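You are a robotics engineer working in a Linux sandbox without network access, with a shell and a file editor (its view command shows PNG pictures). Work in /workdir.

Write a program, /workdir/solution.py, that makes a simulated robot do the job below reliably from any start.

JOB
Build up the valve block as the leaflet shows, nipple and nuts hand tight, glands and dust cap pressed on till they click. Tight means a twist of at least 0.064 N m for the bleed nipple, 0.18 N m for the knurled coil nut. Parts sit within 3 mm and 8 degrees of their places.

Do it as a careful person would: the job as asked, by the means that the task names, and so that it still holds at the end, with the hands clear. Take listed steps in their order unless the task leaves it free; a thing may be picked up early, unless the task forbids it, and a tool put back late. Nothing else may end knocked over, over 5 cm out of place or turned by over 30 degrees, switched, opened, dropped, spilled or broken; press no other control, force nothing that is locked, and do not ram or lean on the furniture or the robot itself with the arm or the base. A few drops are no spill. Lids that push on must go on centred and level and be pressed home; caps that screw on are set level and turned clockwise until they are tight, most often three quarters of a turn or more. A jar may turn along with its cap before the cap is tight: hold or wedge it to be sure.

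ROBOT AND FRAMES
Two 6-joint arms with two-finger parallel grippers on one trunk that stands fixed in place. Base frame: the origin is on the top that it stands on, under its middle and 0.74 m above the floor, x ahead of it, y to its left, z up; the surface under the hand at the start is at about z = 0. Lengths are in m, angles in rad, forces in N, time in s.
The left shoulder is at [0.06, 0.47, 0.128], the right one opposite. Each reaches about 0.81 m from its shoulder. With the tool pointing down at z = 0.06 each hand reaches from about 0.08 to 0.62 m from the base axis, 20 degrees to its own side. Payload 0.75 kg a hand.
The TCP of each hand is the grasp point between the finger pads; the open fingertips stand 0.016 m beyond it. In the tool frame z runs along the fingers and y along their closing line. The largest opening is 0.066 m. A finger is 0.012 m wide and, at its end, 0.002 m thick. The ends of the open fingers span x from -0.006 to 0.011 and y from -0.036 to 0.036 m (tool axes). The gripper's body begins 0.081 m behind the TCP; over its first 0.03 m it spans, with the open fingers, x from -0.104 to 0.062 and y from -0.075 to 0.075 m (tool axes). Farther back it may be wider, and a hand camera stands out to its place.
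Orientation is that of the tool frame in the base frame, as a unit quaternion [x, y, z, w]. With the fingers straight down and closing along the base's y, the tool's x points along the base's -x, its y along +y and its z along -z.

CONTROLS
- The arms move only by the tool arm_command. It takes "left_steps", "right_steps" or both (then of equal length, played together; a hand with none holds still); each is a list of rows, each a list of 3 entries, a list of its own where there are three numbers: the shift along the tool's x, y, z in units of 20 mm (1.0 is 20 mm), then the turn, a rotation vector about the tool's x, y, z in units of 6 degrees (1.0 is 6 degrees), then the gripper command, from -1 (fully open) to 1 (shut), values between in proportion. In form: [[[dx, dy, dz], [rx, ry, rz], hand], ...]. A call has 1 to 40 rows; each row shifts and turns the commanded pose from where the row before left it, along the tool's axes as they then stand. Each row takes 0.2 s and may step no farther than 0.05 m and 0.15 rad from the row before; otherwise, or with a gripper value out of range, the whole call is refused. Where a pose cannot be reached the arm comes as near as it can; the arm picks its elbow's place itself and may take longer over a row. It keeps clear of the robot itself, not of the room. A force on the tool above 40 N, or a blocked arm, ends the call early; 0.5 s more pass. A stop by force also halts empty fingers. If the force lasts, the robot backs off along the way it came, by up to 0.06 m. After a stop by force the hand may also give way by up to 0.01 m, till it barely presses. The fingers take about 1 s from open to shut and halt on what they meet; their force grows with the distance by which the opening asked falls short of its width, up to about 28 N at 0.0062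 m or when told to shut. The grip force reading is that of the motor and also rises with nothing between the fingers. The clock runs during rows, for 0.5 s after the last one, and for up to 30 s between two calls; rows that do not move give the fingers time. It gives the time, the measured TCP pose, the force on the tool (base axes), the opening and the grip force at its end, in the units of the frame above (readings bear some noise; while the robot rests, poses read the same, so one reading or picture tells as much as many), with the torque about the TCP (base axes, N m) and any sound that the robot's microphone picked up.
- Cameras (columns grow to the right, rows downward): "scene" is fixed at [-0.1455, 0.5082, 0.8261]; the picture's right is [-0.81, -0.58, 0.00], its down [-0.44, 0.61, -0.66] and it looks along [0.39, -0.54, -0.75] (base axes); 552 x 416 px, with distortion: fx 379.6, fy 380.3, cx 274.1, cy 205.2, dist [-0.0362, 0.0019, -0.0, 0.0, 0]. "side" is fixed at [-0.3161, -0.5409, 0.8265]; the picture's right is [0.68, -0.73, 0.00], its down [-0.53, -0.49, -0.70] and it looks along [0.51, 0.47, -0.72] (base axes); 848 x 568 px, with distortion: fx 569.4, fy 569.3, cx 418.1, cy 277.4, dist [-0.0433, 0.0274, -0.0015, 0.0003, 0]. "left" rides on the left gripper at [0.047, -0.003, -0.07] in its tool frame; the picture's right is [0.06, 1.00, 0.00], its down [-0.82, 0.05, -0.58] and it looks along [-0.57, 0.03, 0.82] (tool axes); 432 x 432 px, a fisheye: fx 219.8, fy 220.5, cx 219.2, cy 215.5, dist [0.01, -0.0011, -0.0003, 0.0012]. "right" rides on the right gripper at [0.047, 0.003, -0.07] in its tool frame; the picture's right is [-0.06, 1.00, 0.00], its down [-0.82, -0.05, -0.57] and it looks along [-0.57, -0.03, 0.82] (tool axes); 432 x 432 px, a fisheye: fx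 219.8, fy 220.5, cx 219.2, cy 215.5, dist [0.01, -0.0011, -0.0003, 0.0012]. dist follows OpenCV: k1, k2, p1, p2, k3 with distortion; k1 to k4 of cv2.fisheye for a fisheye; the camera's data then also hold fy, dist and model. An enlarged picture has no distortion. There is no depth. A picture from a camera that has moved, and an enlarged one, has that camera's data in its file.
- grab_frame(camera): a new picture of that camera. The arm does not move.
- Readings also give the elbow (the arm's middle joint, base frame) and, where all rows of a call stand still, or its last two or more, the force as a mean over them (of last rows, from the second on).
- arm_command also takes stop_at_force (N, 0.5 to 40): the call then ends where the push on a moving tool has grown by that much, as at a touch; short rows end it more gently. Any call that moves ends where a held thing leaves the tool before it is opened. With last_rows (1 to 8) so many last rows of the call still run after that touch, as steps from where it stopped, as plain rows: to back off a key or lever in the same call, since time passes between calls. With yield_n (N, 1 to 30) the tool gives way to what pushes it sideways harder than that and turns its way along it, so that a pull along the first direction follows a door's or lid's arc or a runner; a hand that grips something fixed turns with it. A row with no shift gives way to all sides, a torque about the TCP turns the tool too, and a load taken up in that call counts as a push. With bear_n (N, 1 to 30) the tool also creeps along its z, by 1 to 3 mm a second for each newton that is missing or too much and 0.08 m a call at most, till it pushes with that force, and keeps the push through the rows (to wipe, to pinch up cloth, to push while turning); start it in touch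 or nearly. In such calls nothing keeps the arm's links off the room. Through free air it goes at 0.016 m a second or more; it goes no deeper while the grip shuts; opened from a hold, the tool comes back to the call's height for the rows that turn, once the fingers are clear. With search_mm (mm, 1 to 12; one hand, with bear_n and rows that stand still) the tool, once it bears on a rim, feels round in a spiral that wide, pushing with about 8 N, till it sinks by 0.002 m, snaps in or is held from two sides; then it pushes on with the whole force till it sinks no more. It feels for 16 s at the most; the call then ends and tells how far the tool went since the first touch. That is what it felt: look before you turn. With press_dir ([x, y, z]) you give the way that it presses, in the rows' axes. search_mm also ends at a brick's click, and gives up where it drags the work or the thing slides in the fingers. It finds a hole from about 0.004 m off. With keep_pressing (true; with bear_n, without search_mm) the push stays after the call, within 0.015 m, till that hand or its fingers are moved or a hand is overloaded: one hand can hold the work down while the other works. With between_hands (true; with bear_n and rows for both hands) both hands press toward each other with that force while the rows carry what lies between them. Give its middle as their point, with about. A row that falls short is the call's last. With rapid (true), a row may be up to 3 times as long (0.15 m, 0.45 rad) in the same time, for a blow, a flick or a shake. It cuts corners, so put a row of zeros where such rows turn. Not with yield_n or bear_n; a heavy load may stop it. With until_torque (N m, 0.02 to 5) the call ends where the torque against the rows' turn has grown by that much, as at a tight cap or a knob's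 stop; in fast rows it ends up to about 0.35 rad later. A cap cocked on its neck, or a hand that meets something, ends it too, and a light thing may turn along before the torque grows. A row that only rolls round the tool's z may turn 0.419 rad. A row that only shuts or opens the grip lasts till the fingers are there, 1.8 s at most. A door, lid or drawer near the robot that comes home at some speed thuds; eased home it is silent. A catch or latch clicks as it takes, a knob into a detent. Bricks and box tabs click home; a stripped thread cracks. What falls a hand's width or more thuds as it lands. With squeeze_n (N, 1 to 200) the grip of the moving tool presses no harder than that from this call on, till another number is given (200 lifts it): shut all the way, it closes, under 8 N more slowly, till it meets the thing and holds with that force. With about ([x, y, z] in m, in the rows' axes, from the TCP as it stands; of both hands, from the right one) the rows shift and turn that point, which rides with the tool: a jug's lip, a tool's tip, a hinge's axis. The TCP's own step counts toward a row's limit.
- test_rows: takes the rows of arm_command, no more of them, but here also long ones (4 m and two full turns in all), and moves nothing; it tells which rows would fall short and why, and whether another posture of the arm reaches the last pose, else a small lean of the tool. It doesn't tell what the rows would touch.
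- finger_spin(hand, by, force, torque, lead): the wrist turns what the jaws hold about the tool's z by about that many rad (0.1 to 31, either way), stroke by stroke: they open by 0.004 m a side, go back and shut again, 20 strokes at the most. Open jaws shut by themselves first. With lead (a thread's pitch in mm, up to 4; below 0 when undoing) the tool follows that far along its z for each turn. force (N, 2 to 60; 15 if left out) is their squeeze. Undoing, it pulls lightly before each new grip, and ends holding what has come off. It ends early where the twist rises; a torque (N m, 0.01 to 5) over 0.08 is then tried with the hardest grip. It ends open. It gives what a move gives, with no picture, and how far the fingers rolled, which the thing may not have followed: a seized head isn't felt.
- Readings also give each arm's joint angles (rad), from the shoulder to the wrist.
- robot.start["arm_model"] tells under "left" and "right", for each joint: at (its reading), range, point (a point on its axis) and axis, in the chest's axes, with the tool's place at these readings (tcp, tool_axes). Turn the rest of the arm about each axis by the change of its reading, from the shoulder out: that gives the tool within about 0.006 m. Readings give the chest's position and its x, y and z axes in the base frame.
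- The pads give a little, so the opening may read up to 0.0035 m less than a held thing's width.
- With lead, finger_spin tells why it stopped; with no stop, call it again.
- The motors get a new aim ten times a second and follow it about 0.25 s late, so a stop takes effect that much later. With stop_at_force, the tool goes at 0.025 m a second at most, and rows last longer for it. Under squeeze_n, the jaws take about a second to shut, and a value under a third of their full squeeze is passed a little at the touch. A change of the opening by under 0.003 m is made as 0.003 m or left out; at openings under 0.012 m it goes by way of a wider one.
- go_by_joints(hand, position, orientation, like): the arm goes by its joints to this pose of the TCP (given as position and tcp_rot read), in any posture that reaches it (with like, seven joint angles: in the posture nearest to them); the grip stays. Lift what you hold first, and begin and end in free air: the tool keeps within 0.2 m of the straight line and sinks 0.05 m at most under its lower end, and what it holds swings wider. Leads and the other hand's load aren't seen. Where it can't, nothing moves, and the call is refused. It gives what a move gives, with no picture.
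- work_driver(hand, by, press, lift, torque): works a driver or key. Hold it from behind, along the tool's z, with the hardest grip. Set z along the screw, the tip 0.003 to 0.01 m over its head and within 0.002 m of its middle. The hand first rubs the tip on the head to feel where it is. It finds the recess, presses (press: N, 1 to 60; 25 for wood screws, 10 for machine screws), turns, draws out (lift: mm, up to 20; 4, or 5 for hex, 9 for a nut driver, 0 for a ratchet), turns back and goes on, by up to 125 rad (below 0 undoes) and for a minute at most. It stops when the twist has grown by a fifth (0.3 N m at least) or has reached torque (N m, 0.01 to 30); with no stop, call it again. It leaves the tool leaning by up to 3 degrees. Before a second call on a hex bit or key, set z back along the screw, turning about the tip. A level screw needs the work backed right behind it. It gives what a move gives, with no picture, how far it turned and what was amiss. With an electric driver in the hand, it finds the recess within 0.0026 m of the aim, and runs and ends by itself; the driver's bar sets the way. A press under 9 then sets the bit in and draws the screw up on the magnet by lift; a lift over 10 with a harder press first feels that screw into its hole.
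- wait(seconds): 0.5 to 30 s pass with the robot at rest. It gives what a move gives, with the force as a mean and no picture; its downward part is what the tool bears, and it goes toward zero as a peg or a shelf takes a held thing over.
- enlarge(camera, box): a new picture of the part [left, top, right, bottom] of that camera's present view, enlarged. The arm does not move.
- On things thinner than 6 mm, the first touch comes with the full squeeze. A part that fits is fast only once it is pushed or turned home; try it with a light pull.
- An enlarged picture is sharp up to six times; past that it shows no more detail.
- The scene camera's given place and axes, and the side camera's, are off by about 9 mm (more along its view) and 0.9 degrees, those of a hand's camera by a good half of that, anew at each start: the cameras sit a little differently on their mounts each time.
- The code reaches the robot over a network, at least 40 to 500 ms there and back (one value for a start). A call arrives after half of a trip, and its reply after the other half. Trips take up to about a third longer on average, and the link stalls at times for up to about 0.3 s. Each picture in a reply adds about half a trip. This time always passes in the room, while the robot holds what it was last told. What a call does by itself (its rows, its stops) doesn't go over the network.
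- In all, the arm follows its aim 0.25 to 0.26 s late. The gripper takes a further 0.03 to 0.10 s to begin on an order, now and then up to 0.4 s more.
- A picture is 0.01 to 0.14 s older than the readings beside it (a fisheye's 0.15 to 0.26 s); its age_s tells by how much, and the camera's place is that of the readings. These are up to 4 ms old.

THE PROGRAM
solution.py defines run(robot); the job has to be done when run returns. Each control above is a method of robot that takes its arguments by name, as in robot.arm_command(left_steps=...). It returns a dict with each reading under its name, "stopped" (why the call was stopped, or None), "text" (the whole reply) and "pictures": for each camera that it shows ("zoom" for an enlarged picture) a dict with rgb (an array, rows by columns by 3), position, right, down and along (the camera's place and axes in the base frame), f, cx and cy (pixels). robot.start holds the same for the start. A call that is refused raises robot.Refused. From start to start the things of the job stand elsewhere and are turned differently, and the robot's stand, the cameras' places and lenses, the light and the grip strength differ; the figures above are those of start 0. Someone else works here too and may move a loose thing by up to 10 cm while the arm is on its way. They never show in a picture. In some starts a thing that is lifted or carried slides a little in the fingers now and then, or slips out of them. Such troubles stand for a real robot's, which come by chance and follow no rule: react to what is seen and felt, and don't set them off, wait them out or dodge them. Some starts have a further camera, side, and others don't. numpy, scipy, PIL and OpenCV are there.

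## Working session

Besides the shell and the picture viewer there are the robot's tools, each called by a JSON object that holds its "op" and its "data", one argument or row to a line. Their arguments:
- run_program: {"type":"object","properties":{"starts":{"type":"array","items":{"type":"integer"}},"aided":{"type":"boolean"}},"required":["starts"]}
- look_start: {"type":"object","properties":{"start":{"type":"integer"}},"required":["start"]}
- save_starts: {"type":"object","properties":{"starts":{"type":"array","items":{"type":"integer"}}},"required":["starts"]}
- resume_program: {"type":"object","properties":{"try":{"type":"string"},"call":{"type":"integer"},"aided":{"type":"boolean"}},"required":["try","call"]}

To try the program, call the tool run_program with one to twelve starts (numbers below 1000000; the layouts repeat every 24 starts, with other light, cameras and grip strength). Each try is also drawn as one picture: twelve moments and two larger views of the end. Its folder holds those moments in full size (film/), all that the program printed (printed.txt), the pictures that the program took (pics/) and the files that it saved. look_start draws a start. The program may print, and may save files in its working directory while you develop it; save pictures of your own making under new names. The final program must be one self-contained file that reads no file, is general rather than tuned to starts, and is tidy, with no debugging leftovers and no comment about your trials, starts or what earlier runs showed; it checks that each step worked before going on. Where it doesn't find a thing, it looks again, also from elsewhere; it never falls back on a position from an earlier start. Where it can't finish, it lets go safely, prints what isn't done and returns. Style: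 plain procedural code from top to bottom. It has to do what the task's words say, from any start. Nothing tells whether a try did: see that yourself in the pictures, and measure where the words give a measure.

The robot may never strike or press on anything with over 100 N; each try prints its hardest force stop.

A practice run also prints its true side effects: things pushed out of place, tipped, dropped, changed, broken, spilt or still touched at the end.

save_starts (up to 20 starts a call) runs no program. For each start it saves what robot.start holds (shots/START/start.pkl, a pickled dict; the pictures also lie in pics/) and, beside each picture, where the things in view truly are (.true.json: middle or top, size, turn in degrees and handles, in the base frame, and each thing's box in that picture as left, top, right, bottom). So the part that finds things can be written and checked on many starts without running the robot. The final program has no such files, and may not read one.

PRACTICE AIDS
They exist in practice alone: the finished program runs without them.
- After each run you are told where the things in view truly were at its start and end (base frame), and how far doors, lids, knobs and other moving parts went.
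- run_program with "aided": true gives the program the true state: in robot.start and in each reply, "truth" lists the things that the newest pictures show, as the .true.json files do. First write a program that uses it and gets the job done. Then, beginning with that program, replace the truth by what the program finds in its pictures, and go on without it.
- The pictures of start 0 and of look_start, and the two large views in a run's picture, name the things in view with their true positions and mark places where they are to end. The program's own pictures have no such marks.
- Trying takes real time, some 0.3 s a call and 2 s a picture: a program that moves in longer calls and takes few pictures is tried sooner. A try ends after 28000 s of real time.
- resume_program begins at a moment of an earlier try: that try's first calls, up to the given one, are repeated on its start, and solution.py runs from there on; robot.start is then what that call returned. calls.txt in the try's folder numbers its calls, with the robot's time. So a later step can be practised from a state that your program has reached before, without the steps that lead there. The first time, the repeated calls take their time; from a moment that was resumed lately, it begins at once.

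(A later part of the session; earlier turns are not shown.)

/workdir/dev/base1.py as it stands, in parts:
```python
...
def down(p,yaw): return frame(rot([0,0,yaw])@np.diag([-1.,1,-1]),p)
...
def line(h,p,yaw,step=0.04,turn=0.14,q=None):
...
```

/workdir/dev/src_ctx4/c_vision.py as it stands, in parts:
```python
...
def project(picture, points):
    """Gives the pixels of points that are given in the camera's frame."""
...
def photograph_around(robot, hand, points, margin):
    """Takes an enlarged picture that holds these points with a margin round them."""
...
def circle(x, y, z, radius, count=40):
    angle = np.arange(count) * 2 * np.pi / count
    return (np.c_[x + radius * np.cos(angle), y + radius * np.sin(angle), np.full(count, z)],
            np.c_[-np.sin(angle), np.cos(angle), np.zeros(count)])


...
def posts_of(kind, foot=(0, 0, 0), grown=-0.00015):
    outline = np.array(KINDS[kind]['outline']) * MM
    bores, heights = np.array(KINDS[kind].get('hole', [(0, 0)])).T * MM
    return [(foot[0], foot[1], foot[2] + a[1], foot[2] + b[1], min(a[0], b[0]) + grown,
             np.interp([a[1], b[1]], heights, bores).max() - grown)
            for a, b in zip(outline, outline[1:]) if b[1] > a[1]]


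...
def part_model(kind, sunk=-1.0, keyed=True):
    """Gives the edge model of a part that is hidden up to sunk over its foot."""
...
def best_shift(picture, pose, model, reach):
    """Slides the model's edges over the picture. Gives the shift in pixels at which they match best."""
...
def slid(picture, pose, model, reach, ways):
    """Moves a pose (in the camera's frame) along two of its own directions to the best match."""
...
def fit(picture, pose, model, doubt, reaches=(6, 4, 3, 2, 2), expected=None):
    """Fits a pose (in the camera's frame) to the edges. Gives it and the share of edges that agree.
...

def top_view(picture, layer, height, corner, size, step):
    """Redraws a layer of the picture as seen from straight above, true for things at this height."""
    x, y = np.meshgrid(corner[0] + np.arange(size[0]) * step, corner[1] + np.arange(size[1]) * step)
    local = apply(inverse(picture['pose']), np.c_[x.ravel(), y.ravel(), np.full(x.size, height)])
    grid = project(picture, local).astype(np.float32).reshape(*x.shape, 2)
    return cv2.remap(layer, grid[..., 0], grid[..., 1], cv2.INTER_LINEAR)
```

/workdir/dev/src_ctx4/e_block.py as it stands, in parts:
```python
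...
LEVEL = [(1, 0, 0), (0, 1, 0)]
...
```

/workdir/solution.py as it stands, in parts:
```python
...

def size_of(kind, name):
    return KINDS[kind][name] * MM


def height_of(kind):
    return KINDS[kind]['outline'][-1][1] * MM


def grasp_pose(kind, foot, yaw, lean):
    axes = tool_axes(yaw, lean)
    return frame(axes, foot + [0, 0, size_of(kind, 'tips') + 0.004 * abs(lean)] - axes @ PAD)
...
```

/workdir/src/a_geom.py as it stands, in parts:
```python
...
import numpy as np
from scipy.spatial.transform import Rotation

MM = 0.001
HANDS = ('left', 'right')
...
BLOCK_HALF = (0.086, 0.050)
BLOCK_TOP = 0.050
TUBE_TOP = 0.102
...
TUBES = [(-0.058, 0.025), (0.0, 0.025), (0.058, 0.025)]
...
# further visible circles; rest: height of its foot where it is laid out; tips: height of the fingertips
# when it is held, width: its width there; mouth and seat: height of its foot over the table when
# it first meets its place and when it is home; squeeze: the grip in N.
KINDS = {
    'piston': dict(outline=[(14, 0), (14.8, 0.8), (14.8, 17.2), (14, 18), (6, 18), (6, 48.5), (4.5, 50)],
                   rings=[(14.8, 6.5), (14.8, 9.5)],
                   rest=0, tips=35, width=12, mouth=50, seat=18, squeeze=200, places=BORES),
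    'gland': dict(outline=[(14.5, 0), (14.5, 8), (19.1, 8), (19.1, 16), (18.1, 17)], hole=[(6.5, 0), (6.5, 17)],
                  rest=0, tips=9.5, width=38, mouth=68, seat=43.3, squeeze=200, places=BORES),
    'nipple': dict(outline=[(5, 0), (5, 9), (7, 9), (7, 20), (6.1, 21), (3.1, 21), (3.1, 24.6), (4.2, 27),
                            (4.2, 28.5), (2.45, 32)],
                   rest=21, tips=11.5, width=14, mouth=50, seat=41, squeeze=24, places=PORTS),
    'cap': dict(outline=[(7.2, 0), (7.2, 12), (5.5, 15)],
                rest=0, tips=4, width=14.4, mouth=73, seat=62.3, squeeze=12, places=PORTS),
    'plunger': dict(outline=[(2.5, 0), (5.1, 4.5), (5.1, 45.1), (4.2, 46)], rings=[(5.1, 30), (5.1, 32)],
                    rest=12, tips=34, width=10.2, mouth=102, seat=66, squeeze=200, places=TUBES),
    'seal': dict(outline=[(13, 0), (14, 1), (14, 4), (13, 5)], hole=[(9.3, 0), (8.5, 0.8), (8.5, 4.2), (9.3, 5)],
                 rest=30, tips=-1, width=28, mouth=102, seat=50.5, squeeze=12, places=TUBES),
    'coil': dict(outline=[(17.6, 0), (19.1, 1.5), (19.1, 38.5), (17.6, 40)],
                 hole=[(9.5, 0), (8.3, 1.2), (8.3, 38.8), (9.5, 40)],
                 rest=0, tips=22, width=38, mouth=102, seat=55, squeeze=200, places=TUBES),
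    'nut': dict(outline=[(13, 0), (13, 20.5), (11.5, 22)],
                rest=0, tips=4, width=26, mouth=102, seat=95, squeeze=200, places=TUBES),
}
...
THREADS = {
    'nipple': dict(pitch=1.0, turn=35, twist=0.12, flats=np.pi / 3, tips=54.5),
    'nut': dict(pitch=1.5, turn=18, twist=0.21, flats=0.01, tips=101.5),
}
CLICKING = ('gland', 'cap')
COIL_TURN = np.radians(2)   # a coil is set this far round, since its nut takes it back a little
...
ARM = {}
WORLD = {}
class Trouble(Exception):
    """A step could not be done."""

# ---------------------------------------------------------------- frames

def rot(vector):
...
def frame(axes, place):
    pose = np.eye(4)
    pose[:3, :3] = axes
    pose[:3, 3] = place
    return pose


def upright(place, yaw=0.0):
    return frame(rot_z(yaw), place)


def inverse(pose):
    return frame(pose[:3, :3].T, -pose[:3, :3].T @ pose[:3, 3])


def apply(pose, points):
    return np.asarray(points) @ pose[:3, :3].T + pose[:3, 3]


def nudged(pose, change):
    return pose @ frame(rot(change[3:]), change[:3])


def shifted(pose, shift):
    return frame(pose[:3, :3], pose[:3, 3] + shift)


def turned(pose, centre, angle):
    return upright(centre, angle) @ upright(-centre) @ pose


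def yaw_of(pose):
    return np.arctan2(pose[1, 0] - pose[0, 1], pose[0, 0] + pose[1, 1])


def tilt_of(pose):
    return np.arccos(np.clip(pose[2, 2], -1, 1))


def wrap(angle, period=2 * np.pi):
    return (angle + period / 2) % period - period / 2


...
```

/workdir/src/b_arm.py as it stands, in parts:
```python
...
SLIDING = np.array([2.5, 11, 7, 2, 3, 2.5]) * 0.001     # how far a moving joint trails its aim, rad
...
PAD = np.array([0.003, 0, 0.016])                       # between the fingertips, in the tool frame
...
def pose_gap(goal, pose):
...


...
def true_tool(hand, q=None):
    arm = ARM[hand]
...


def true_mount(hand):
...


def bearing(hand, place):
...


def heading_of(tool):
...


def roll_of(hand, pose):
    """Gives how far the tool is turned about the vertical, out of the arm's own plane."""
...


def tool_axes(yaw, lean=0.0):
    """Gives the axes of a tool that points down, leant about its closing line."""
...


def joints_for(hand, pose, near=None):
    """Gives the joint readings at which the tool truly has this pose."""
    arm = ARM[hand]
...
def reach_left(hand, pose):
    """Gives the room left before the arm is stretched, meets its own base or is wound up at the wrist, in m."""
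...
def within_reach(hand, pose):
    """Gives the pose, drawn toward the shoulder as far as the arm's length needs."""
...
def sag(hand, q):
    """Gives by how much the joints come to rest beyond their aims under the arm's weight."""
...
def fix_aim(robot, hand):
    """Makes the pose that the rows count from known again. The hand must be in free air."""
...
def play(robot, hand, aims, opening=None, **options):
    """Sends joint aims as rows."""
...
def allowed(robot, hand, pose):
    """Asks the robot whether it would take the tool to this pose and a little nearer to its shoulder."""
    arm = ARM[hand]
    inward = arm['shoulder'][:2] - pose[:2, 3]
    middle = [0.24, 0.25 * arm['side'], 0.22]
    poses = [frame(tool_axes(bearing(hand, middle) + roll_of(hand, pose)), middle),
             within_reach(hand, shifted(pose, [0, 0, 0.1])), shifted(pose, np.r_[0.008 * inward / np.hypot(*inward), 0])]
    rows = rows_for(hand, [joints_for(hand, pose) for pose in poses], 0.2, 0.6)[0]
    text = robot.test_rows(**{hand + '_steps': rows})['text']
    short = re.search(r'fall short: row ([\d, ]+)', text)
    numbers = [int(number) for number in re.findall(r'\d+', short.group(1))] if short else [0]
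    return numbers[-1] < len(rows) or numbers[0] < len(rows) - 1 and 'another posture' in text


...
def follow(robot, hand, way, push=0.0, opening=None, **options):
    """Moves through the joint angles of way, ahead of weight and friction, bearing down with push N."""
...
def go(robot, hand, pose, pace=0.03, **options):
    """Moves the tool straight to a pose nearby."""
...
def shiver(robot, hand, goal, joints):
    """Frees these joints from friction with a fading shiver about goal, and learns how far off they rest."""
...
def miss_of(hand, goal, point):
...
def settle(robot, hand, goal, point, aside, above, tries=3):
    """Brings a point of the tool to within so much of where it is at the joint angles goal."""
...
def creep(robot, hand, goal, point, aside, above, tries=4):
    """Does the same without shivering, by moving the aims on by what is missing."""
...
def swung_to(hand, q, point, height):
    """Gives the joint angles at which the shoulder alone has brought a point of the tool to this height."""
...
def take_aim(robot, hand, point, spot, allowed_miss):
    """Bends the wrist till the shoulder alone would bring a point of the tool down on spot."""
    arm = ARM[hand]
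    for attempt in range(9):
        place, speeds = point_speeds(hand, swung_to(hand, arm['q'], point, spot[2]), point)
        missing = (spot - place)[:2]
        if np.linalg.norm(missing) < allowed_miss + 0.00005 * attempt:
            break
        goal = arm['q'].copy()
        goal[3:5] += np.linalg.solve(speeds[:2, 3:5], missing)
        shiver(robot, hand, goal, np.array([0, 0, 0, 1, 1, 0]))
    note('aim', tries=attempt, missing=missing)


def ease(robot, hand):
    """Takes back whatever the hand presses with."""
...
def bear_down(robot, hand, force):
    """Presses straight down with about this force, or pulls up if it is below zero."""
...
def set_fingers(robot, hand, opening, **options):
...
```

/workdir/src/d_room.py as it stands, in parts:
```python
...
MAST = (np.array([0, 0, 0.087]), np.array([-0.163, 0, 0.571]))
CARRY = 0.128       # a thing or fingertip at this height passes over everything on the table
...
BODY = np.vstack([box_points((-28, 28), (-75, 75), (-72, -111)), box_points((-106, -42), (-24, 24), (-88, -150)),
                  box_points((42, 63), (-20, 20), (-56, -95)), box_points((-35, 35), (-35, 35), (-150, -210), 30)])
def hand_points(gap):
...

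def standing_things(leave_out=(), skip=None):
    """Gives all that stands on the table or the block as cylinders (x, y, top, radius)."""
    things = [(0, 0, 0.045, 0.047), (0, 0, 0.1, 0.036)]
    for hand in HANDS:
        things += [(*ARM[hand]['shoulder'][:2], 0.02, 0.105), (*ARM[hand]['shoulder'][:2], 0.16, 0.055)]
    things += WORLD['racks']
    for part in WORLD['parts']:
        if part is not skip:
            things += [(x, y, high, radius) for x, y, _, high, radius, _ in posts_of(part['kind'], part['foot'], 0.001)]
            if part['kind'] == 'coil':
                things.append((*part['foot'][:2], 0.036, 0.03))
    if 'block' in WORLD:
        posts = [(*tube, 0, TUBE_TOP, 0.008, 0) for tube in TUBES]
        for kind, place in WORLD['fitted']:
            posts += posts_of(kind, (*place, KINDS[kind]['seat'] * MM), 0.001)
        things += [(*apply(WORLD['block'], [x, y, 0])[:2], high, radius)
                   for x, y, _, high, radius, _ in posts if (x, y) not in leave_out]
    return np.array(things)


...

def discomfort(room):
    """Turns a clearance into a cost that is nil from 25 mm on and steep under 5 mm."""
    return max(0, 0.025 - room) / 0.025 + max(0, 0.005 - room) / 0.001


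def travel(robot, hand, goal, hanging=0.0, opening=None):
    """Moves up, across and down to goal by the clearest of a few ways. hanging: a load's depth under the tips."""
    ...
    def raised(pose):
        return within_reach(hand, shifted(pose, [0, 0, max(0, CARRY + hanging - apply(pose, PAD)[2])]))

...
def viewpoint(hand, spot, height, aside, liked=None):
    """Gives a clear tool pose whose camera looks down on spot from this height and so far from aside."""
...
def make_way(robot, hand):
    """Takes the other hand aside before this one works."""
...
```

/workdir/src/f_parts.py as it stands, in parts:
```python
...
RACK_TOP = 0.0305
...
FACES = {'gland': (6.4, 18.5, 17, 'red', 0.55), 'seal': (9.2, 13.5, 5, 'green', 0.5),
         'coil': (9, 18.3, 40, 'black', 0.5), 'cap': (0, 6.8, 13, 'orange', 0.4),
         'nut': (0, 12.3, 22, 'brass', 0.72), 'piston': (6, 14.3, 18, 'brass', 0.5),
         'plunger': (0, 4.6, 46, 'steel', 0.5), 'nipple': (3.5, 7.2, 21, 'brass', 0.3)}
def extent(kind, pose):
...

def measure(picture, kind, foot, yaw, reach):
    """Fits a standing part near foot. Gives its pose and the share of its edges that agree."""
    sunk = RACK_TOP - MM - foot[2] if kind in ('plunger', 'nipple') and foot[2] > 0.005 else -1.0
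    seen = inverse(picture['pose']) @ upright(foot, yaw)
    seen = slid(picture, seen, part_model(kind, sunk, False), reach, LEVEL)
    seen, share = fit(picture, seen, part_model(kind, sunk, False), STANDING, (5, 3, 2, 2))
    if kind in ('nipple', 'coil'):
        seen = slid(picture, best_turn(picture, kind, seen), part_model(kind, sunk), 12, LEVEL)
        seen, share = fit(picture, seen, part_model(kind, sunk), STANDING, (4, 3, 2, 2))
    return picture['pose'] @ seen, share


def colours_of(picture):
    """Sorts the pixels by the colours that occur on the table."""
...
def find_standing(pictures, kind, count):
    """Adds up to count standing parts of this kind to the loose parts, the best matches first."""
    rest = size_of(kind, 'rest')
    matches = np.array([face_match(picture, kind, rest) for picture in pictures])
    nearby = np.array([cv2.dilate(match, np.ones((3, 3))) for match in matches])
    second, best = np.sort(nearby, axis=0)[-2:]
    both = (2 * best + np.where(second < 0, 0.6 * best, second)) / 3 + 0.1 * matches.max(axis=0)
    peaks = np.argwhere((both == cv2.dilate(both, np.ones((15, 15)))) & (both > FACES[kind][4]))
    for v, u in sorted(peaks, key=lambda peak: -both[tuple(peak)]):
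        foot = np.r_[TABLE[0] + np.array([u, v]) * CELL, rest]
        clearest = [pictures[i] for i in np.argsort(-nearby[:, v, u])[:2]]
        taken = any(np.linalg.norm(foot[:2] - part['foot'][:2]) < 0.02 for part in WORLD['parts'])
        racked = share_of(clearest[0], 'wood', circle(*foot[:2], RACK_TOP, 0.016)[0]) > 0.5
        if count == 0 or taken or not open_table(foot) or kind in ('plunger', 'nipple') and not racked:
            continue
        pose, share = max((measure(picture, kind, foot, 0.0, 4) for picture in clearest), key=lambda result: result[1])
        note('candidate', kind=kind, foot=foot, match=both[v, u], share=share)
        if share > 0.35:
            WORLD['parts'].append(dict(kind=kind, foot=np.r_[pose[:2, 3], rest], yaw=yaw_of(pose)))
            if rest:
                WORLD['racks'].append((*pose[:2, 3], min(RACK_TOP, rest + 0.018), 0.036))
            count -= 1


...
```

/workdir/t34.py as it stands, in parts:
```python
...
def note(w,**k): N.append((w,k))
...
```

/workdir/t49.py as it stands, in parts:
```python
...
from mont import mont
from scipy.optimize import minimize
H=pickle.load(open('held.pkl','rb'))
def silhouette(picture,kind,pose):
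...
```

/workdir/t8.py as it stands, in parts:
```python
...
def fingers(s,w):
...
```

```bash
cd /workdir; python3 - <<'EOF'
from dev.sub import *
sub('src/a_geom.py',
"from scipy.spatial.transform import Rotation","from scipy.optimize import minimize\nfrom scipy.spatial.transform import Rotation",
"""# when it is held, width: its width there; mouth""","""# when it is held, waist: where it is held if it has fallen over, width: its width there; mouth""",
"rest=0, tips=35,","rest=0, tips=35, waist=36,",
"rest=0, tips=9.5,","rest=0, tips=9.5, waist=12.5,",
"rest=21, tips=11.5,","rest=21, tips=11.5, waist=15,",
"rest=0, tips=4, width=14.4","rest=0, tips=4, waist=8, width=14.4",
"rest=12, tips=34,","rest=12, tips=34, waist=38,",
"rest=30, tips=-1,","rest=30.5, tips=-1, waist=2.5,",
"rest=0, tips=22,","rest=0, tips=22, waist=13,",
"rest=0, tips=4, width=26","rest=0, tips=4, waist=12, width=26",
"""# ---------------------------------------------------------------- frames
""","""def size_of(kind, name):
    return KINDS[kind][name] * MM


def height_of(kind):
    return KINDS[kind]['outline'][-1][1] * MM


# ---------------------------------------------------------------- frames
""")
sub('src/b_arm.py',
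'''    """Asks the robot whether it would take the tool to this pose and a little nearer to its shoulder."""
    arm = ARM[hand]
''','''    """Asks the robot whether it would take the tool to this pose and a little nearer to its shoulder."""
    arm = ARM[hand]
    q = joints_for(hand, pose)
    if q[4] < 0.35 or (q < arm['limits'][:, 0] + 0.08).any() or (q > arm['limits'][:, 1] - 0.08).any():
        return False
''',
'''    """Bends the wrist till the shoulder alone would bring a point of the tool down on spot."""''',
'''    """Bends the wrist till the shoulder alone would bring a point of the tool down on spot. Gives the miss."""''',
"""    note('aim', tries=attempt, missing=missing)
""","""    note('aim', tries=attempt, missing=missing)
    return np.linalg.norm(missing)
""")
sub('src/c_vision.py',
"""def top_view(""",'''def silhouette(picture, kind, pose):
    """Gives the pixels that a part covers at this pose in the camera's frame."""
    def filled(corners):
        points = np.vstack([circle(0, 0, height * MM, radius * MM)[0] for radius, height in corners])
        pixels = np.clip(project(picture, apply(pose, points)) * 16, -99999, 99999).astype(np.int32)
        return cv2.fillConvexPoly(np.zeros_like(picture['fingers']), cv2.convexHull(pixels), 1, shift=4) > 0

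    outline = KINDS[kind]['outline']
    body = np.any([filled(pair) for pair in zip(outline, outline[1:])], axis=0)
    return body & ~np.all([filled([corner]) for corner in KINDS[kind].get('hole', [(0, 0)])], axis=0)


def least(cost, count, step):
    """Gives the count values near zero at which cost is least."""
    values = np.zeros(count)
    for size in (step, -step / 3):
        simplex = values + np.vstack([np.zeros(count), np.eye(count) * size])
        values = minimize(cost, values, method='Nelder-Mead', options=dict(initial_simplex=simplex, xatol=0.03, fatol=1)).x
    return values


def top_view(''')
cut('src/d_room.py',"def standing_things(","def discomfort(",'''def cylinders_of(kind, pose):
    """Gives upright cylinders (x, y, top, radius) that together hold a part at this pose."""
    corners = np.array(KINDS[kind]['outline'] + [(30, 24), (30, 36)] * (kind == 'coil')) * MM
    if abs(pose[2, 2]) < 0.99:
        corners = np.vstack([corners, (corners[1:] + corners[:-1]) / 2])
    middles = apply(pose, corners[:, 1:] * [0, 0, 1])
    return [(x, y, z + radius * np.sin(tilt_of(pose)), radius + MM) for (x, y, z), radius in zip(middles, corners[:, 0])]


def lowest_of(kind, pose):
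    radii, heights = np.array(KINDS[kind]['outline']).T * MM
    return (pose[2, 3] + heights * pose[2, 2] - radii * np.sin(tilt_of(pose))).min()


def standing_things(leave_out=(), skip=None):
    """Gives all that stands on the table or the block as cylinders (x, y, top, radius)."""
    things = [(0, 0, 0.045, 0.047), (0, 0, 0.1, 0.036)]
    for hand in HANDS:
        things += [(*ARM[hand]['shoulder'][:2], 0.02, 0.105), (*ARM[hand]['shoulder'][:2], 0.16, 0.055)]
    things += WORLD['racks']
    for part in WORLD['parts']:
        if part is not skip:
            things += cylinders_of(part['kind'], part['pose'])
    if 'block' in WORLD:
        posts = [(*tube, 0, TUBE_TOP, 0.008, 0) for tube in TUBES]
        for kind, place in WORLD['fitted']:
            posts += posts_of(kind, (*place, size_of(kind, 'seat')), 0.001)
        things += [(*apply(WORLD['block'], [x, y, 0])[:2], high, radius)
                   for x, y, _, high, radius, _ in posts if (x, y) not in leave_out]
    return np.array(things)


def distance_to(points, things):
    near = things[(things[:, 2] > points[:, 2].min() - 0.03)
                  & (np.linalg.norm(things[:, :2] - points[:, :2].mean(axis=0), axis=1) < things[:, 3] + 0.2)]
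    low = points[points[:, 2] < 0.19]
    aside = np.hypot(low[:, None, 0] - near[:, 0], low[:, None, 1] - near[:, 1]) - near[:, 3]
    return np.maximum(aside, low[:, None, 2] - near[:, 2]).min(initial=1.0)


def distance_to_block(points):
    x, y, z = apply(inverse(WORLD['block']), points).T
    return min(np.max([abs(x) - BLOCK_HALF[0], abs(y) - BLOCK_HALF[1], z - BLOCK_TOP], axis=0).min(),
               np.max([abs(x) - 0.117, abs(y) - 0.043, z - 0.009], axis=0).min())


def distance_to_leaflet(points):
    x, y, z = apply(inverse(WORLD['block'] @ WORLD['leaflet']), points).T
    return np.max([0.89 * (0.45 * z - y) - 0.005, abs(x) - 0.22, z - 0.29], axis=0).min()


def clearance(points, things, over_block=False):
    """Gives how near the hand's points come to the things, the mast, the table, the block and the leaflet."""
    body, way = points[-len(BODY):], MAST[1] - MAST[0]
    along = np.clip((points - MAST[0]) @ way / (way @ way), 0, 1)
    rooms = [distance_to(points, things), body[:, 2].min(),
             np.linalg.norm(points - MAST[0] - along[:, None] * way, axis=1).min() - 0.026]
    if 'block' in WORLD:
        rooms += [distance_to_block(body if over_block else points), distance_to_leaflet(points)]
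    return min(rooms)


''')
sub('src/d_room.py',"max(0, CARRY + hanging - apply(pose, PAD)[2])","max(0, CARRY + hanging - apply(pose, points)[:, 2].min())")
sub('src/f_parts.py',
"""np.linalg.norm(foot[:2] - part['foot'][:2]) < 0.02""","""np.linalg.norm(foot[:2] - part['pose'][:2, 3]) < 0.02""",
"""dict(kind=kind, foot=np.r_[pose[:2, 3], rest], yaw=yaw_of(pose))""","""dict(kind=kind, pose=upright([*pose[:2, 3], rest], yaw_of(pose)), ground=0.0)""")
EOF
cat > src/g_handle.py <<'EOF'
# ---------------------------------------------------------------- planning a grip

SPARE = 0.012       # how much wider than a part the jaws open
LEANS = (0, 0.12, -0.12, 0.25, -0.25, 0.38, -0.38)
WIDE_LEANS = (0.5, -0.5, 0.6, -0.6, 0.7, -0.7, 0.78, -0.78, 0.86, -0.86)
YAWS = np.radians(np.arange(0, 360, 15))
FIRST_TURN = 1.3    # how far a threaded part is turned before it is first let go


def spot_of(place, height):
    return apply(WORLD['block'], [*place, height])


def hover_height(kind):
    """Gives the height at which a part waits over its place, clear of a plunger in the tube."""
    return size_of(kind, 'mouth') + (0.016 if kind in ('seal', 'coil', 'nut') else 0.009)


def stands(part):
    return tilt_of(part['pose']) < 0.1


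def grasp_yaws(part):
    axis, yaw = part['pose'][:3, 2], np.arctan2(-part['pose'][0, 1], part['pose'][1, 1])
    if abs(axis[2]) < 0.99:
        return np.arctan2(axis[1], axis[0]) + np.array([np.pi, 0])
    if part['kind'] == 'nipple':
        return yaw + np.pi / 2 + np.arange(6) * np.pi / 3
    if part['kind'] == 'coil':
        return yaw + np.radians([side * 90 + aside for side in (-1, 1) for aside in range(-40, 41, 10)])
    return YAWS


def grasp_pose(part, yaw, lean):
    axes = tool_axes(yaw, lean)
    if stands(part):
        tips = apply(part['pose'], [0, 0, size_of(part['kind'], 'tips') + 0.004 * abs(lean)])
    else:
        tips = apply(part['pose'], [0, 0, size_of(part['kind'], 'waist')]) + 0.004 * axes[:, 2]
    tips[2] = max(tips[2], part['ground'] + 0.005 * abs(np.sin(lean)))
    return frame(axes, tips - axes @ PAD)


def pose_for(held, foot, yaw):
    """Gives the tool's pose at this yaw in which the held part stands upright on foot."""
    return upright(foot, yaw - heading_of(inverse(held))) @ inverse(held)


def cost_at(hand, pose, way_out, points, things, over_block):
    """Gives how awkward a pose is that the tool reaches from way_out above it."""
    if min(reach_left(hand, pose), reach_left(hand, shifted(pose, [0, 0, way_out]))) < 0:
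        return np.inf
    return discomfort(clearance(apply(pose, points), things, over_block)) + 0.05 * abs(roll_of(hand, pose))


def ways_to_take(part, hand, lean):
    points, things = hand_points(size_of(part['kind'], 'width') + SPARE), standing_things([part.get('place')], part)
    bottom = lowest_of(part['kind'], part['pose'])
    things = things[things[:, 2] > RACK_TOP] if bottom > 0.01 else things
    takes = [grasp_pose(part, yaw, lean) for yaw in grasp_yaws(part)]
    ways = [dict(part=part, hand=hand, take=take, held=inverse(take) @ part['pose'],
                 cost=cost_at(hand, take, 0.04, points, things, 'place' in part or bottom > 0.04)
                 + 0.5 * (WORLD['busy'] != hand)) for take in takes]
    return [way for way in ways if way['cost'] < np.inf]


def ways_to_fit(part, place, hand):
    """Gives the ways in which a hand can take a part and fit it: its poses for both, and their cost."""
    kind = part['kind']
    points, things = hand_points(size_of(kind, 'width') + SPARE), standing_things([place], part)
    seat = spot_of(place, size_of(kind, 'seat'))

    def puts(held, yaws):
        turns = np.linspace(0, FIRST_TURN, 4) if kind in THREADS else [0]
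        costs = [max(cost_at(hand, pose_for(held, seat, yaw - turn), hover_height(kind) - seat[2], points, things, True)
                     for turn in turns) for yaw in yaws]
        return [(cost, pose_for(held, seat, yaw)) for cost, yaw in zip(costs, yaws)
                if cost < np.inf and wrap(yaw - bearing(hand, seat)) - turns[-1] > -np.pi]

    ways = []
    for lean in LEANS if stands(part) else WIDE_LEANS[3::2] if kind in ('plunger', 'nipple') else ():
        takes = [way for way in ways_to_take(part, hand, lean) if way['held'][2, 2] < -0.5]
        fits = puts(takes[0]['held'], YAWS) if takes and kind != 'coil' else []
        for way in takes:
            if kind == 'coil':
                fits = puts(way['held'], [heading_of(inverse(way['held'])) + yaw_of(WORLD['block']) + COIL_TURN])
            ways += [dict(way, put=put, cost=way['cost'] + cost + 4 * abs(lean) * stands(part)
                          + 0.05 * abs(roll_of(hand, way['take']) - roll_of(hand, put))) for cost, put in fits]
    return ways


def free_spots(hand, part):
    """Gives a few roomy spots on the table that the hand reaches with ease."""
    things, choices = standing_things(skip=part), []
    for x in np.arange(-0.36, 0.37, 0.02):
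        for y in np.arange(-0.14, 0.15, 0.02):
            spot = spot_of((x, y), 0.005)[None]
            room = min(distance_to(spot, things), distance_to_block(spot), distance_to_leaflet(spot + [0, 0, 0.05]), 0.07)
            away = abs(np.linalg.norm(spot[0, :2] - ARM[hand]['shoulder'][:2]) - 0.3)
            if room > 0.03 and away < 0.15:
                choices.append((0.15 * away - room, spot[0, :2]))
    spots = []
    for _, spot in sorted(choices, key=lambda choice: choice[0]):
        if all(np.linalg.norm(spot - other) > 0.06 for other in spots):
            spots.append(spot)
    return spots[:4]


def resting(kind, held, axes, spot):
    """Gives the tool's pose with these axes in which the held part touches the table at spot."""
    pose = frame(axes, [0, 0, 0]) @ held
    return frame(axes, np.r_[spot - apply(pose, [0, 0, height_of(kind) / 2])[:2], -lowest_of(kind, pose)])


def unrest(kind, tilt):
    """Gives a cost for setting a part down at this tilt: low if it will stand, higher if it will lie."""
    if tilt < 0.45 and kind not in ('plunger', 'nipple'):
        return 8 * tilt
    if -0.3 < tilt - np.pi / 2 < 0.2 or kind == 'gland' and 0.9 < tilt < np.pi / 2:
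        return 8 + 8 * max(tilt - np.pi / 2, 0.0 if kind == 'gland' else np.pi / 2 - tilt)
    return 16 if tilt > 3 else np.inf


def ways_to_move(part, hand):
    """Gives the ways in which a hand can take a part and set it down on a free spot, upright if it can."""
    kind = part['kind']
    points, things = hand_points(size_of(kind, 'width') + SPARE), standing_things(skip=part)
    spots, ways = free_spots(hand, part), []
    for lean in LEANS if stands(part) else LEANS[::3] + WIDE_LEANS:
        for way in sorted(ways_to_take(part, hand, lean), key=lambda way: way['cost'])[:2]:
            tilts = {new: unrest(kind, tilt_of(tool_axes(0, new) @ way['held'][:3, :3])) for new in LEANS + WIDE_LEANS}
            for new in sorted(tilts, key=tilts.get)[:3]:
                for spot in spots if tilts[new] < np.inf else ():
                    puts = [resting(kind, way['held'], tool_axes(yaw, new), spot) for yaw in YAWS[::2]]
                    ways += [dict(way, put=put, spot=spot, cost=way['cost'] + 5 + tilts[new] + abs(lean)
                                  + cost_at(hand, put, 0.03, points, things, False)) for put in puts]
    return [way for way in ways if way['cost'] < np.inf]


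def plan(robot, parts, place, hands=HANDS):
    """Chooses a part, the hand and its poses for taking and for putting, and clears that hand's way."""
    ways = [way for part in parts for hand in hands for way in ways_to_fit(part, place, hand)]
    for moving in (False, True):
        if moving:
            ways += [way for part in parts for hand in hands if 'place' not in part for way in ways_to_move(part, hand)]
        ways = sorted(ways, key=lambda way: way['cost'])
        tested = {}
        for way in ways:
            if way['cost'] > 6 and not moving or len(tested) > 60:
                break
            make_way(robot, way['hand'])
            for pose in (way['take'], way['put']):
                key = pose.round(4).tobytes()
                tested[key] = tested[key] if key in tested else allowed(robot, way['hand'], pose)
                if not tested[key]:
                    break
            else:
                note('plan', kind=way['part']['kind'], **{k: v for k, v in way.items() if k != 'part'})
                return way
    raise Trouble('it is out of reach')


# ---------------------------------------------------------------- taking and setting down

def look_at_part(robot, hand, part, yaw):
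    """Measures a part where it stands."""
    kind, foot = part['kind'], part['pose'][:3, 3]
    travel(robot, hand, viewpoint(hand, foot, 0.213 + max(0, foot[2] - 0.04), 0.03, yaw),
           opening=size_of(kind, 'width') + SPARE)
    fix_aim(robot, hand)
    picture = photograph_around(robot, hand, extent(kind, part['pose']), 0.016)
    pose, share = measure(picture, kind, foot, yaw_of(part['pose']), 90)
    note('look', kind=kind, pose=pose, share=share, picture=picture, foot=foot)
    if share < 0.25:
        raise Trouble('it is not where it was')
    part['pose'] = upright([*pose[:2, 3], foot[2]], yaw_of(pose))


def still_there(robot, hand, part):
    """Looks past the open fingers whether a part has stayed where it was measured."""
    picture = photograph_around(robot, hand, extent(part['kind'], part['pose']), 0.01)
    seen = inverse(picture['pose']) @ part['pose']
    covered = silhouette(picture, part['kind'], seen) & (picture['fingers'] == 0)
    model = part_model(part['kind'], sunk_of(part['kind'], part['pose']), stands(part))
    shift = best_shift(picture, seen, model, 60) * np.linalg.norm(seen[:3, 3]) / picture['f']
    note('there', kind=part['kind'], pose=part['pose'], picture=picture, shift=shift,
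         bare=colours_of(picture)['blue'][covered].mean(), colour=colours_of(picture)[FACES[part['kind']][3]][covered].mean())
    return np.linalg.norm(shift) < 0.0045


def come_over(robot, hand, kind, grasp, top, point=PAD):
    """Brings the open fingers over a part whose top is at this height."""
    above = within_reach(hand, shifted(grasp, [0, 0, top + 0.008 - apply(grasp, PAD)[2]]))
    travel(robot, hand, above, opening=size_of(kind, 'width') + SPARE)
    settle(robot, hand, joints_for(hand, above), point, 0.0015, 0.002, 2)


def come_down(robot, hand, grasp, point=PAD):
    goal = joints_for(hand, grasp, ARM[hand]['q'])
    go(robot, hand, grasp, 0.005)
    creep(robot, hand, goal, point, 0.002, 0.0015)
    note('down', miss=miss_of(hand, goal, point))


def shut_on(robot, hand, kind):
    width = set_fingers(robot, hand, 0, squeeze_n=KINDS[kind]['squeeze'])
    if not -0.0065 < width - size_of(kind, 'width') < 0.003:
        set_fingers(robot, hand, max(width, size_of(kind, 'width')) + SPARE)
        raise Trouble('the fingers missed it')


def holding(hand):
    return ARM[hand]['opening'] == 0 and ARM[hand]['reply'][hand + '_opening'] > 0.003


def rise(robot, hand, by, pace=0.006):
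    go(robot, hand, within_reach(hand, shifted(true_tool(hand), [0, 0, by])), pace)


def grip(robot, way):
    """Grips a part. Gives its pose in the tool's frame."""
    hand, part = way['hand'], way['part']
    kind = part['kind']
    come_over(robot, hand, kind, way['take'], max(top for _, _, top, _ in cylinders_of(kind, part['pose'])))
    if 'place' not in part and not still_there(robot, hand, part):
        raise Trouble('it has been moved')
    come_down(robot, hand, way['take'])
    shut_on(robot, hand, kind)
    held = inverse(true_tool(hand)) @ shifted(part['pose'], [0, 0, 0.0005])
    held[1, 3] -= apply(held, [0, 0, size_of(kind, 'tips' if stands(part) else 'waist')])[1]
    note('grip', kind=kind, width=ARM[hand]['reply'][hand + '_opening'], held=held)
    return held


def look_at_held(robot, hand, kind, held):
    """Measures the part in the fingers. Gives its pose in the tool's frame."""
    if not holding(hand):
        raise Trouble('it has slipped out of the fingers')
    picture = photograph_around(robot, hand, extent(kind, true_tool(hand) @ held), 0.006)
    lens, whole = inverse(true_mount(hand)), part_model(kind)
    axis = held[:3, 2]
    across = np.cross([0, 1, 0], axis) / np.linalg.norm(np.cross([0, 1, 0], axis))
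    pinch = frame(held[:3, :3].T @ np.array([across, np.cross(axis, across), axis]).T,
                  [0, 0, (PAD - [0, 0, 0.003] - held[:3, 3]) @ axis])

    def model(eye):
        points, directions = whole(apply(pinch, eye))
        return apply(inverse(pinch), points), directions @ pinch[:3, :3]

    def moved(values):
        return nudged(expected, np.r_[values[:3] * MM, values[3:] * 0.1, 0])

    def mismatch(values):
        wrong = silhouette(picture, kind, moved(values) @ inverse(pinch)) ^ colours_of(picture)['green']
        return wrong[picture['fingers'] == 0].mean() + 2e-5 * values @ values

    expected = lens @ held @ pinch
    if kind == 'seal':
        seen, share = fit(picture, moved(least(mismatch, 5, 1.5)), model, (0.001, 0.001, 0.002, 0.05, 0.05, 0.01), (3, 2, 2))
    else:
        seen, share = max((fit(picture, slid(picture, guess, model, 30, LEVEL), model,
                               (0.002, 0.001, 0.0005, 0.01, 0.03, 0.03), expected=guess)
                           for guess in (expected, nudged(expected, [0, 0, -0.002, 0, 0, 0]),
                                         nudged(expected, [0, 0, 0, 0, 0.1, 0]), nudged(expected, [0, 0, 0, 0, -0.1, 0]))),
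                          key=lambda result: result[1] - 20 * np.linalg.norm(pose_gap(result[0], expected) * ([1] * 3 + [0.04] * 3)))
    now = inverse(lens) @ seen @ inverse(pinch)
    note('held', kind=kind, before=held, now=now, share=share, picture=picture, pose=true_tool(hand) @ now,
         change=inverse(expected) @ seen, hand=hand, mount=true_mount(hand))
    return now


def carry(robot, hand, kind, held, goal):
    """Carries the held part to where the tool has the pose goal."""
    depth = max(apply(pose, PAD)[2] - lowest_of(kind, pose @ held) for pose in (true_tool(hand), goal))
    travel(robot, hand, within_reach(hand, goal), max(depth, 0))


def let_go(robot, hand, kind):
    ease(robot, hand)
    set_fingers(robot, hand, size_of(kind, 'width') + SPARE)
    rise(robot, hand, height_of(kind) - size_of(kind, 'tips') + 0.01)


def set_down(robot, hand, kind, held, goal, depth):
    """Sets the held part down with the tool at the pose goal, coming from depth above it."""
    above = within_reach(hand, shifted(goal, [0, 0, depth]))
    carry(robot, hand, kind, held, above)
    settle(robot, hand, joints_for(hand, above), held[:3, 3], 0.001, 0.002, 6)
    come_down(robot, hand, goal, held[:3, 3])
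    let_go(robot, hand, kind)


# ---------------------------------------------------------------- fitting a part

def picture_of_block(robot, hand, place, more):
    corners = [(place[0] + x, y, BLOCK_TOP) for x in (-0.05, 0.05) for y in (-0.05, 0.05)]
    return photograph_around(robot, hand, np.vstack([apply(WORLD['block'], corners), more]), 0.02)


def block_in(picture, cover):
    """Gives the block's pose as it shows in this picture, past the thing that the points of cover enclose."""
    picture = dict(picture, fingers=picture['fingers'].copy())
    pixels = project(picture, apply(inverse(picture['pose']), cover))
    cv2.fillConvexPoly(picture['fingers'], cv2.convexHull(pixels.astype(np.int32)), 1)
    seen, share = fit(picture, inverse(picture['pose']) @ WORLD['block'], block_model,
                      (0.001, 0.001, 0.0005, 0.003, 0.003, 0.004), (5, 4, 3, 2, 2))
    note('block', share=share, picture=picture, pose=picture['pose'] @ seen,
         change=inverse(WORLD['block']) @ picture['pose'] @ seen)
    return picture['pose'] @ seen if share > 0.5 else WORLD['block']


def foot_height(hand, held):
    return (true_tool(hand) @ held)[2, 3]


def enter(robot, hand, kind, held, goal):
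    """Sets the held part's foot over the pose goal and lowers it by the shoulder alone, so that it keeps its line."""
    arm, foot = ARM[hand], held[:3, 3]
    over = swung_to(hand, joints_for(hand, goal @ inverse(held), arm['q']), foot, hover_height(kind))
    shiver(robot, hand, over, np.ones(6))
    settle(robot, hand, over, foot, 0.0025, 0.003)
    for allowed_miss, heights in ((0.0004, [0.003]), (0.0006, [-0.004, -0.007, -0.01, -0.013])):
        if take_aim(robot, hand, foot, goal[:3, 3], allowed_miss) > 0.002:
            raise Trouble('the arm could not take aim')
        start, level = arm['q'], foot_height(hand, held)
        rest = arm['aim'].copy()
        rest[1] = start[1] - sag(hand, start)[1] + SLIDING[1]
        for height in goal[2, 3] + np.array(heights):
            if height < level:
                levels = np.linspace(level, height, 2 + int((level - height) / 0.002))[1:]
                play(robot, hand, [rest + swung_to(hand, start, foot, level) - start for level in levels])
                level = height
            note('enter', gap=(true_tool(hand) @ held)[:3, 3] - goal[:3, 3])
            if foot_height(hand, held) < goal[2, 3] - 0.003:
                return True
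    return False


def lower(robot, hand, held, goal, height):
    """Moves the held part's foot straight down to this height. Tells whether it gets there with a light push."""
    for push in (0, 4, 8):
        go(robot, hand, shifted(goal, [0, 0, height - goal[2, 3]]) @ inverse(held), 0.004, push=push)
        note('lower', to=height, push=push, gap=(true_tool(hand) @ held)[:3, 3] - np.r_[goal[:2, 3], 0])
        if WORLD['clicked'] or foot_height(hand, held) < height + 0.004:
            return True
    return False


def holds_fast(robot, hand, held):
    """Tells whether the held part stays down under a light pull."""
    low = foot_height(hand, held)
    bear_down(robot, hand, -4)
    note('pull', low=low, z=foot_height(hand, held))
    return foot_height(hand, held) < low + 0.003


def slide_home(robot, hand, kind, held, goal):
    """Lowers a part that has entered its place and presses it on if it has to click. Tells whether it is down."""
    seat = size_of(kind, 'seat') + (0.002 if kind in ('plunger', 'seal') + CLICKING else 0)
    start = foot_height(hand, held)
    for height in np.linspace(start, seat, 2 + int(abs(start - seat) / 0.014))[1:]:
        if not lower(robot, hand, held, goal, height) and foot_height(hand, held) > seat + 0.007:
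            return False
    if kind in CLICKING:
        set_fingers(robot, hand, 0, squeeze_n=200)
        for force in (8, 14, 20, 26, 30):
            if not WORLD['clicked']:
                bear_down(robot, hand, force)
        WORLD['fast'] = WORLD['clicked']
    return True


def swing(robot, hand, pose, centre, angle, pitch=0.0, push=0.0):
    """Turns the tool from pose about the upright through centre, following a thread. Gives the last pose."""
    way, q = [], ARM[hand]['q']
    count = int(abs(angle) / 0.13) + 1
    for _ in range(count):
        pose = shifted(turned(pose, centre, angle / count), [0, 0, pitch * MM * angle / count / (2 * np.pi)])
        q = joints_for(hand, pose, q)
        way.append(q)
    follow(robot, hand, way, push)
    return pose


def try_to_fit(robot, hand, kind, held, goal):
    """Sets the held part in at the pose goal, and gives a thread its first turn. Tells whether it went in."""
    WORLD['clicked'] = False
    entered = enter(robot, hand, kind, held, goal)
    if kind not in THREADS:
        return entered and slide_home(robot, hand, kind, held, goal)
    swing(robot, hand, true_tool(hand), goal[:3, 3], -FIRST_TURN, THREADS[kind]['pitch'], 2)
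    WORLD['turned'] = FIRST_TURN
    return holds_fast(robot, hand, held)


def put_in(robot, way, place, held):
    """Carries the held part over its place and sets it in, with a few tries."""
    hand, kind, yaw = way['hand'], way['part']['kind'], heading_of(way['put'])
    hover = spot_of(place, hover_height(kind))
    carry(robot, hand, kind, held, pose_for(held, hover, yaw))
    for aside in ((0, 0), (0, 0), (0.8, 0), (-0.8, 0), (0, 0.8), (0, -0.8)):
        held = look_at_held(robot, hand, kind, held)
        if reach_left(hand, pose_for(held, hover, yaw)) < -0.004 or abs(held[2, 2] - way['held'][2, 2]) > 0.15:
            break
        block = block_in(picture_of_block(robot, hand, place, spot_of(place, 0)), extent(kind, true_tool(hand) @ held))
        mouth = apply(block, [*(place + np.array(aside) * MM), size_of(kind, 'mouth')])
        goal = upright(mouth, yaw_of(block) + COIL_TURN) if kind == 'coil' else pose_for(held, mouth, yaw) @ held
        try:
            if try_to_fit(robot, hand, kind, held, goal):
                let_go(robot, hand, kind)
                return
        except Trouble as trouble:
            print('%s: %s' % (kind, trouble))
            if not holding(hand):
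                raise
        rise(robot, hand, hover[2] + 0.004 - foot_height(hand, held), 0.005)
        go(robot, hand, within_reach(hand, pose_for(held, hover + [0, 0, 0.004], yaw)), 0.005)
        fix_aim(robot, hand)
    start = way['part']['pose']
    back = pose_for(held, start[:3, 3], heading_of(way['take'])) if stands(way['part']) else start @ inverse(held)
    set_down(robot, hand, kind, held, back, 0.03)
    raise Trouble('it would not go in')


def fetch(robot, kind, place):
    """Takes a loose part of this kind and puts it in its place. A fallen or cramped one is first set up elsewhere."""
    parts = [part for part in WORLD['parts'] if part['kind'] == kind]
    if not parts:
        raise Trouble('none was found')
    for _ in range(6):
        fallen = [part for part in parts if part.get('fell')]
        if fallen:
            part = fallen[0]
            examine(robot, part)
            way = plan(robot, [part], place)
        else:
            way = plan(robot, parts, place)
            part = way['part']
            look_at_part(robot, way['hand'], part, heading_of(way['take']))
            way = plan(robot, [part], place, [way['hand']])
        hand, held = way['hand'], grip(robot, way)
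        WORLD['parts'] = [other for other in WORLD['parts'] if other is not part]
        rise(robot, hand, 0.03)
        if 'spot' not in way:
            return put_in(robot, way, place, held)
        held = look_at_held(robot, hand, kind, held)
        goal = resting(kind, held, way['put'][:3, :3], way['spot'])
        set_down(robot, hand, kind, held, goal, 0.015)
        parts = [dict(kind=kind, pose=goal @ held, ground=0.0, fell=not stands(part))]
        WORLD['parts'] += parts
    raise Trouble('it could not be set upright')


def seat_again(robot, kind, place, seen):
    """Grips a part that is in its place but not home, turns it true and presses it down."""
    part = dict(kind=kind, pose=upright(seen[:3, 3], yaw_of(seen)), ground=BLOCK_TOP, place=place)
    way = plan(robot, [part], place)
    hand, held = way['hand'], grip(robot, way)
    if kind == 'coil':
        swing(robot, hand, true_tool(hand), seen[:3, 3], roll_of(hand, way['put']) - roll_of(hand, way['take']))
    WORLD['clicked'] = False
    slide_home(robot, hand, kind, held, upright(seen[:3, 3], yaw_of(true_tool(hand) @ held)))
    bear_down(robot, hand, 10)
    if kind in CLICKING and not WORLD['clicked']:
        WORLD['fast'] = holds_fast(robot, hand, held)
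    let_go(robot, hand, kind)


# ---------------------------------------------------------------- screwing

AXLE = np.array([0.002, 0, PAD[2]])     # where a screw's axis lies between the fingertips
SPARE_TURNING = 0.008


def screwing_pose(hand, kind, centre, roll):
    axes = tool_axes(bearing(hand, centre) + roll)
    return frame(axes, np.r_[centre[:2], THREADS[kind]['tips'] * MM] - axes @ AXLE)


def free_arc(hand, kind, place):
    """Gives the longest range of rolls in which the hand can turn round a threaded part."""
    things, points = standing_things([place]), hand_points(size_of(kind, 'width') + SPARE_TURNING)
    best, first = (0, 0), None
    for roll in np.arange(-2.6, 2.61, 0.1):
        pose = screwing_pose(hand, kind, spot_of(place, 0), roll)
        if reach_left(hand, shifted(pose, [0, 0, 0.02])) < 0 or clearance(apply(pose, points), things, True) < 0.002:
            first = None
            continue
        first = roll if first is None else first
        best = max(best, (first, roll), key=lambda arc: arc[1] - arc[0])
    return best


def screwing_hand(kind, place):
    def liking(hand):
        low, high = free_arc(hand, kind, place)
        return high - low + (hand == WORLD['busy'])
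    return max(HANDS, key=liking)


def tighten(robot, hand, kind, place, seen):
    """Screws a started part down, stroke by stroke, till the wrist feels that it is tight."""
    arm, thread, centre = ARM[hand], THREADS[kind], seen[:3, 3]
    low, high = free_arc(hand, kind, place)
    roll = high - (high + bearing(hand, centre) - yaw_of(seen) - np.pi / 2) % thread['flats']
    note('arc', low=low, high=high, roll=roll)
    come_over(robot, hand, kind, screwing_pose(hand, kind, centre, roll), centre[2] + height_of(kind), AXLE)
    come_down(robot, hand, screwing_pose(hand, kind, centre, roll), AXLE)
    running, hits = [0.04], 0
    for _ in range(60):
        shut_on(robot, hand, kind)
        pose = true_tool(hand)
        while roll > low + 0.01 and hits < 3:
            step = min(roll - low, 0.05 if hits else np.clip(thread['turn'] - WORLD['turned'], 0.125, 2.1))
            pose = swing(robot, hand, pose, centre, -step, thread['pitch'])
            roll, WORLD['turned'] = roll - step, WORLD['turned'] + step
            running.append(arm['reply'][hand + '_wrist_torque'][2])
            hits = hits + 1 if running[-1] - np.median(running) > thread['twist'] else 0
            note('twist', turned=WORLD['turned'], twist=running[-1], z=apply(true_tool(hand), AXLE)[2])
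        ease(robot, hand)
        set_fingers(robot, hand, size_of(kind, 'width') + SPARE_TURNING)
        if hits >= 3 or WORLD['turned'] > thread['turn'] + 16:
            break
        back = (high - roll) // thread['flats'] * thread['flats']
        pose = shifted(screwing_pose(hand, kind, centre, roll), [0, 0, 0.002])
        creep(robot, hand, joints_for(hand, pose, arm['q']), AXLE, 0.003, 0.003)
        swing(robot, hand, pose, centre, back)
        roll += back
        creep(robot, hand, joints_for(hand, screwing_pose(hand, kind, centre, roll), arm['q']), AXLE, 0.002, 0.002)
    rise(robot, hand, 0.025)
    WORLD['fast'] = hits >= 3

EOF
python3 - <<'EOF'
from dev.sub import *
sub('src/f_parts.py',
'''def measure(picture, kind, foot, yaw, reach):
    """Fits a standing part near foot. Gives its pose and the share of its edges that agree."""
    sunk = RACK_TOP - MM - foot[2] if kind in ('plunger', 'nipple') and foot[2] > 0.005 else -1.0
''','''def sunk_of(kind, pose):
    """Gives how far a part is hidden in its rack."""
    return RACK_TOP - MM - pose[2, 3] if kind in ('plunger', 'nipple') and tilt_of(pose) < 0.1 else -1.0


def measure(picture, kind, foot, yaw, reach):
    """Fits a standing part near foot. Gives its pose and the share of its edges that agree."""
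    sunk = sunk_of(kind, upright(foot))
''')
EOF
cat t40.py | head -40
```

```text
from dev.show import *
for run in sys.argv[1:]:
    D=load(run); A=[];B=[]
    for l in D['log']:
        if l['what'] not in('after','look') or l['kind']!='coil': continue
        state_at(D,l['call']); WORLD['fitted']=l['fitted']; p=full(D,l); T=[t for t in truths(D,l['call']-1,l['call']) if t['kind']=='coil']
        foot=l['foot'] if l['what']=='look' else spot_of(l['place'],0)
        t=min(T,key=lambda t:np.linalg.norm(t['centre'][:2]-foot[:2])) if T else None
        if t is None or np.linalg.norm(t['centre'][:2]-foot[:2])>.03: continue
        if l['what']=='look': pose,sh=measure(p,'coil',foot,0,90); y=yaw_of(pose)-yaw_of(WORLD['block']); out=A
        else:
            loc=measure_in_place(p,l['block'],'coil',l['place']); out=B
            if loc is None: out.append('none'); continue
            y=yaw_of(loc)
        ty=np.radians(t['yaw'])-np.sign(yaw_of(WORLD['block']))*np.pi/2
        out.append('%+.0f'%np.degrees(wrap(y-ty)))
    print(run[9:],'look',*A,'| after',*B)
```

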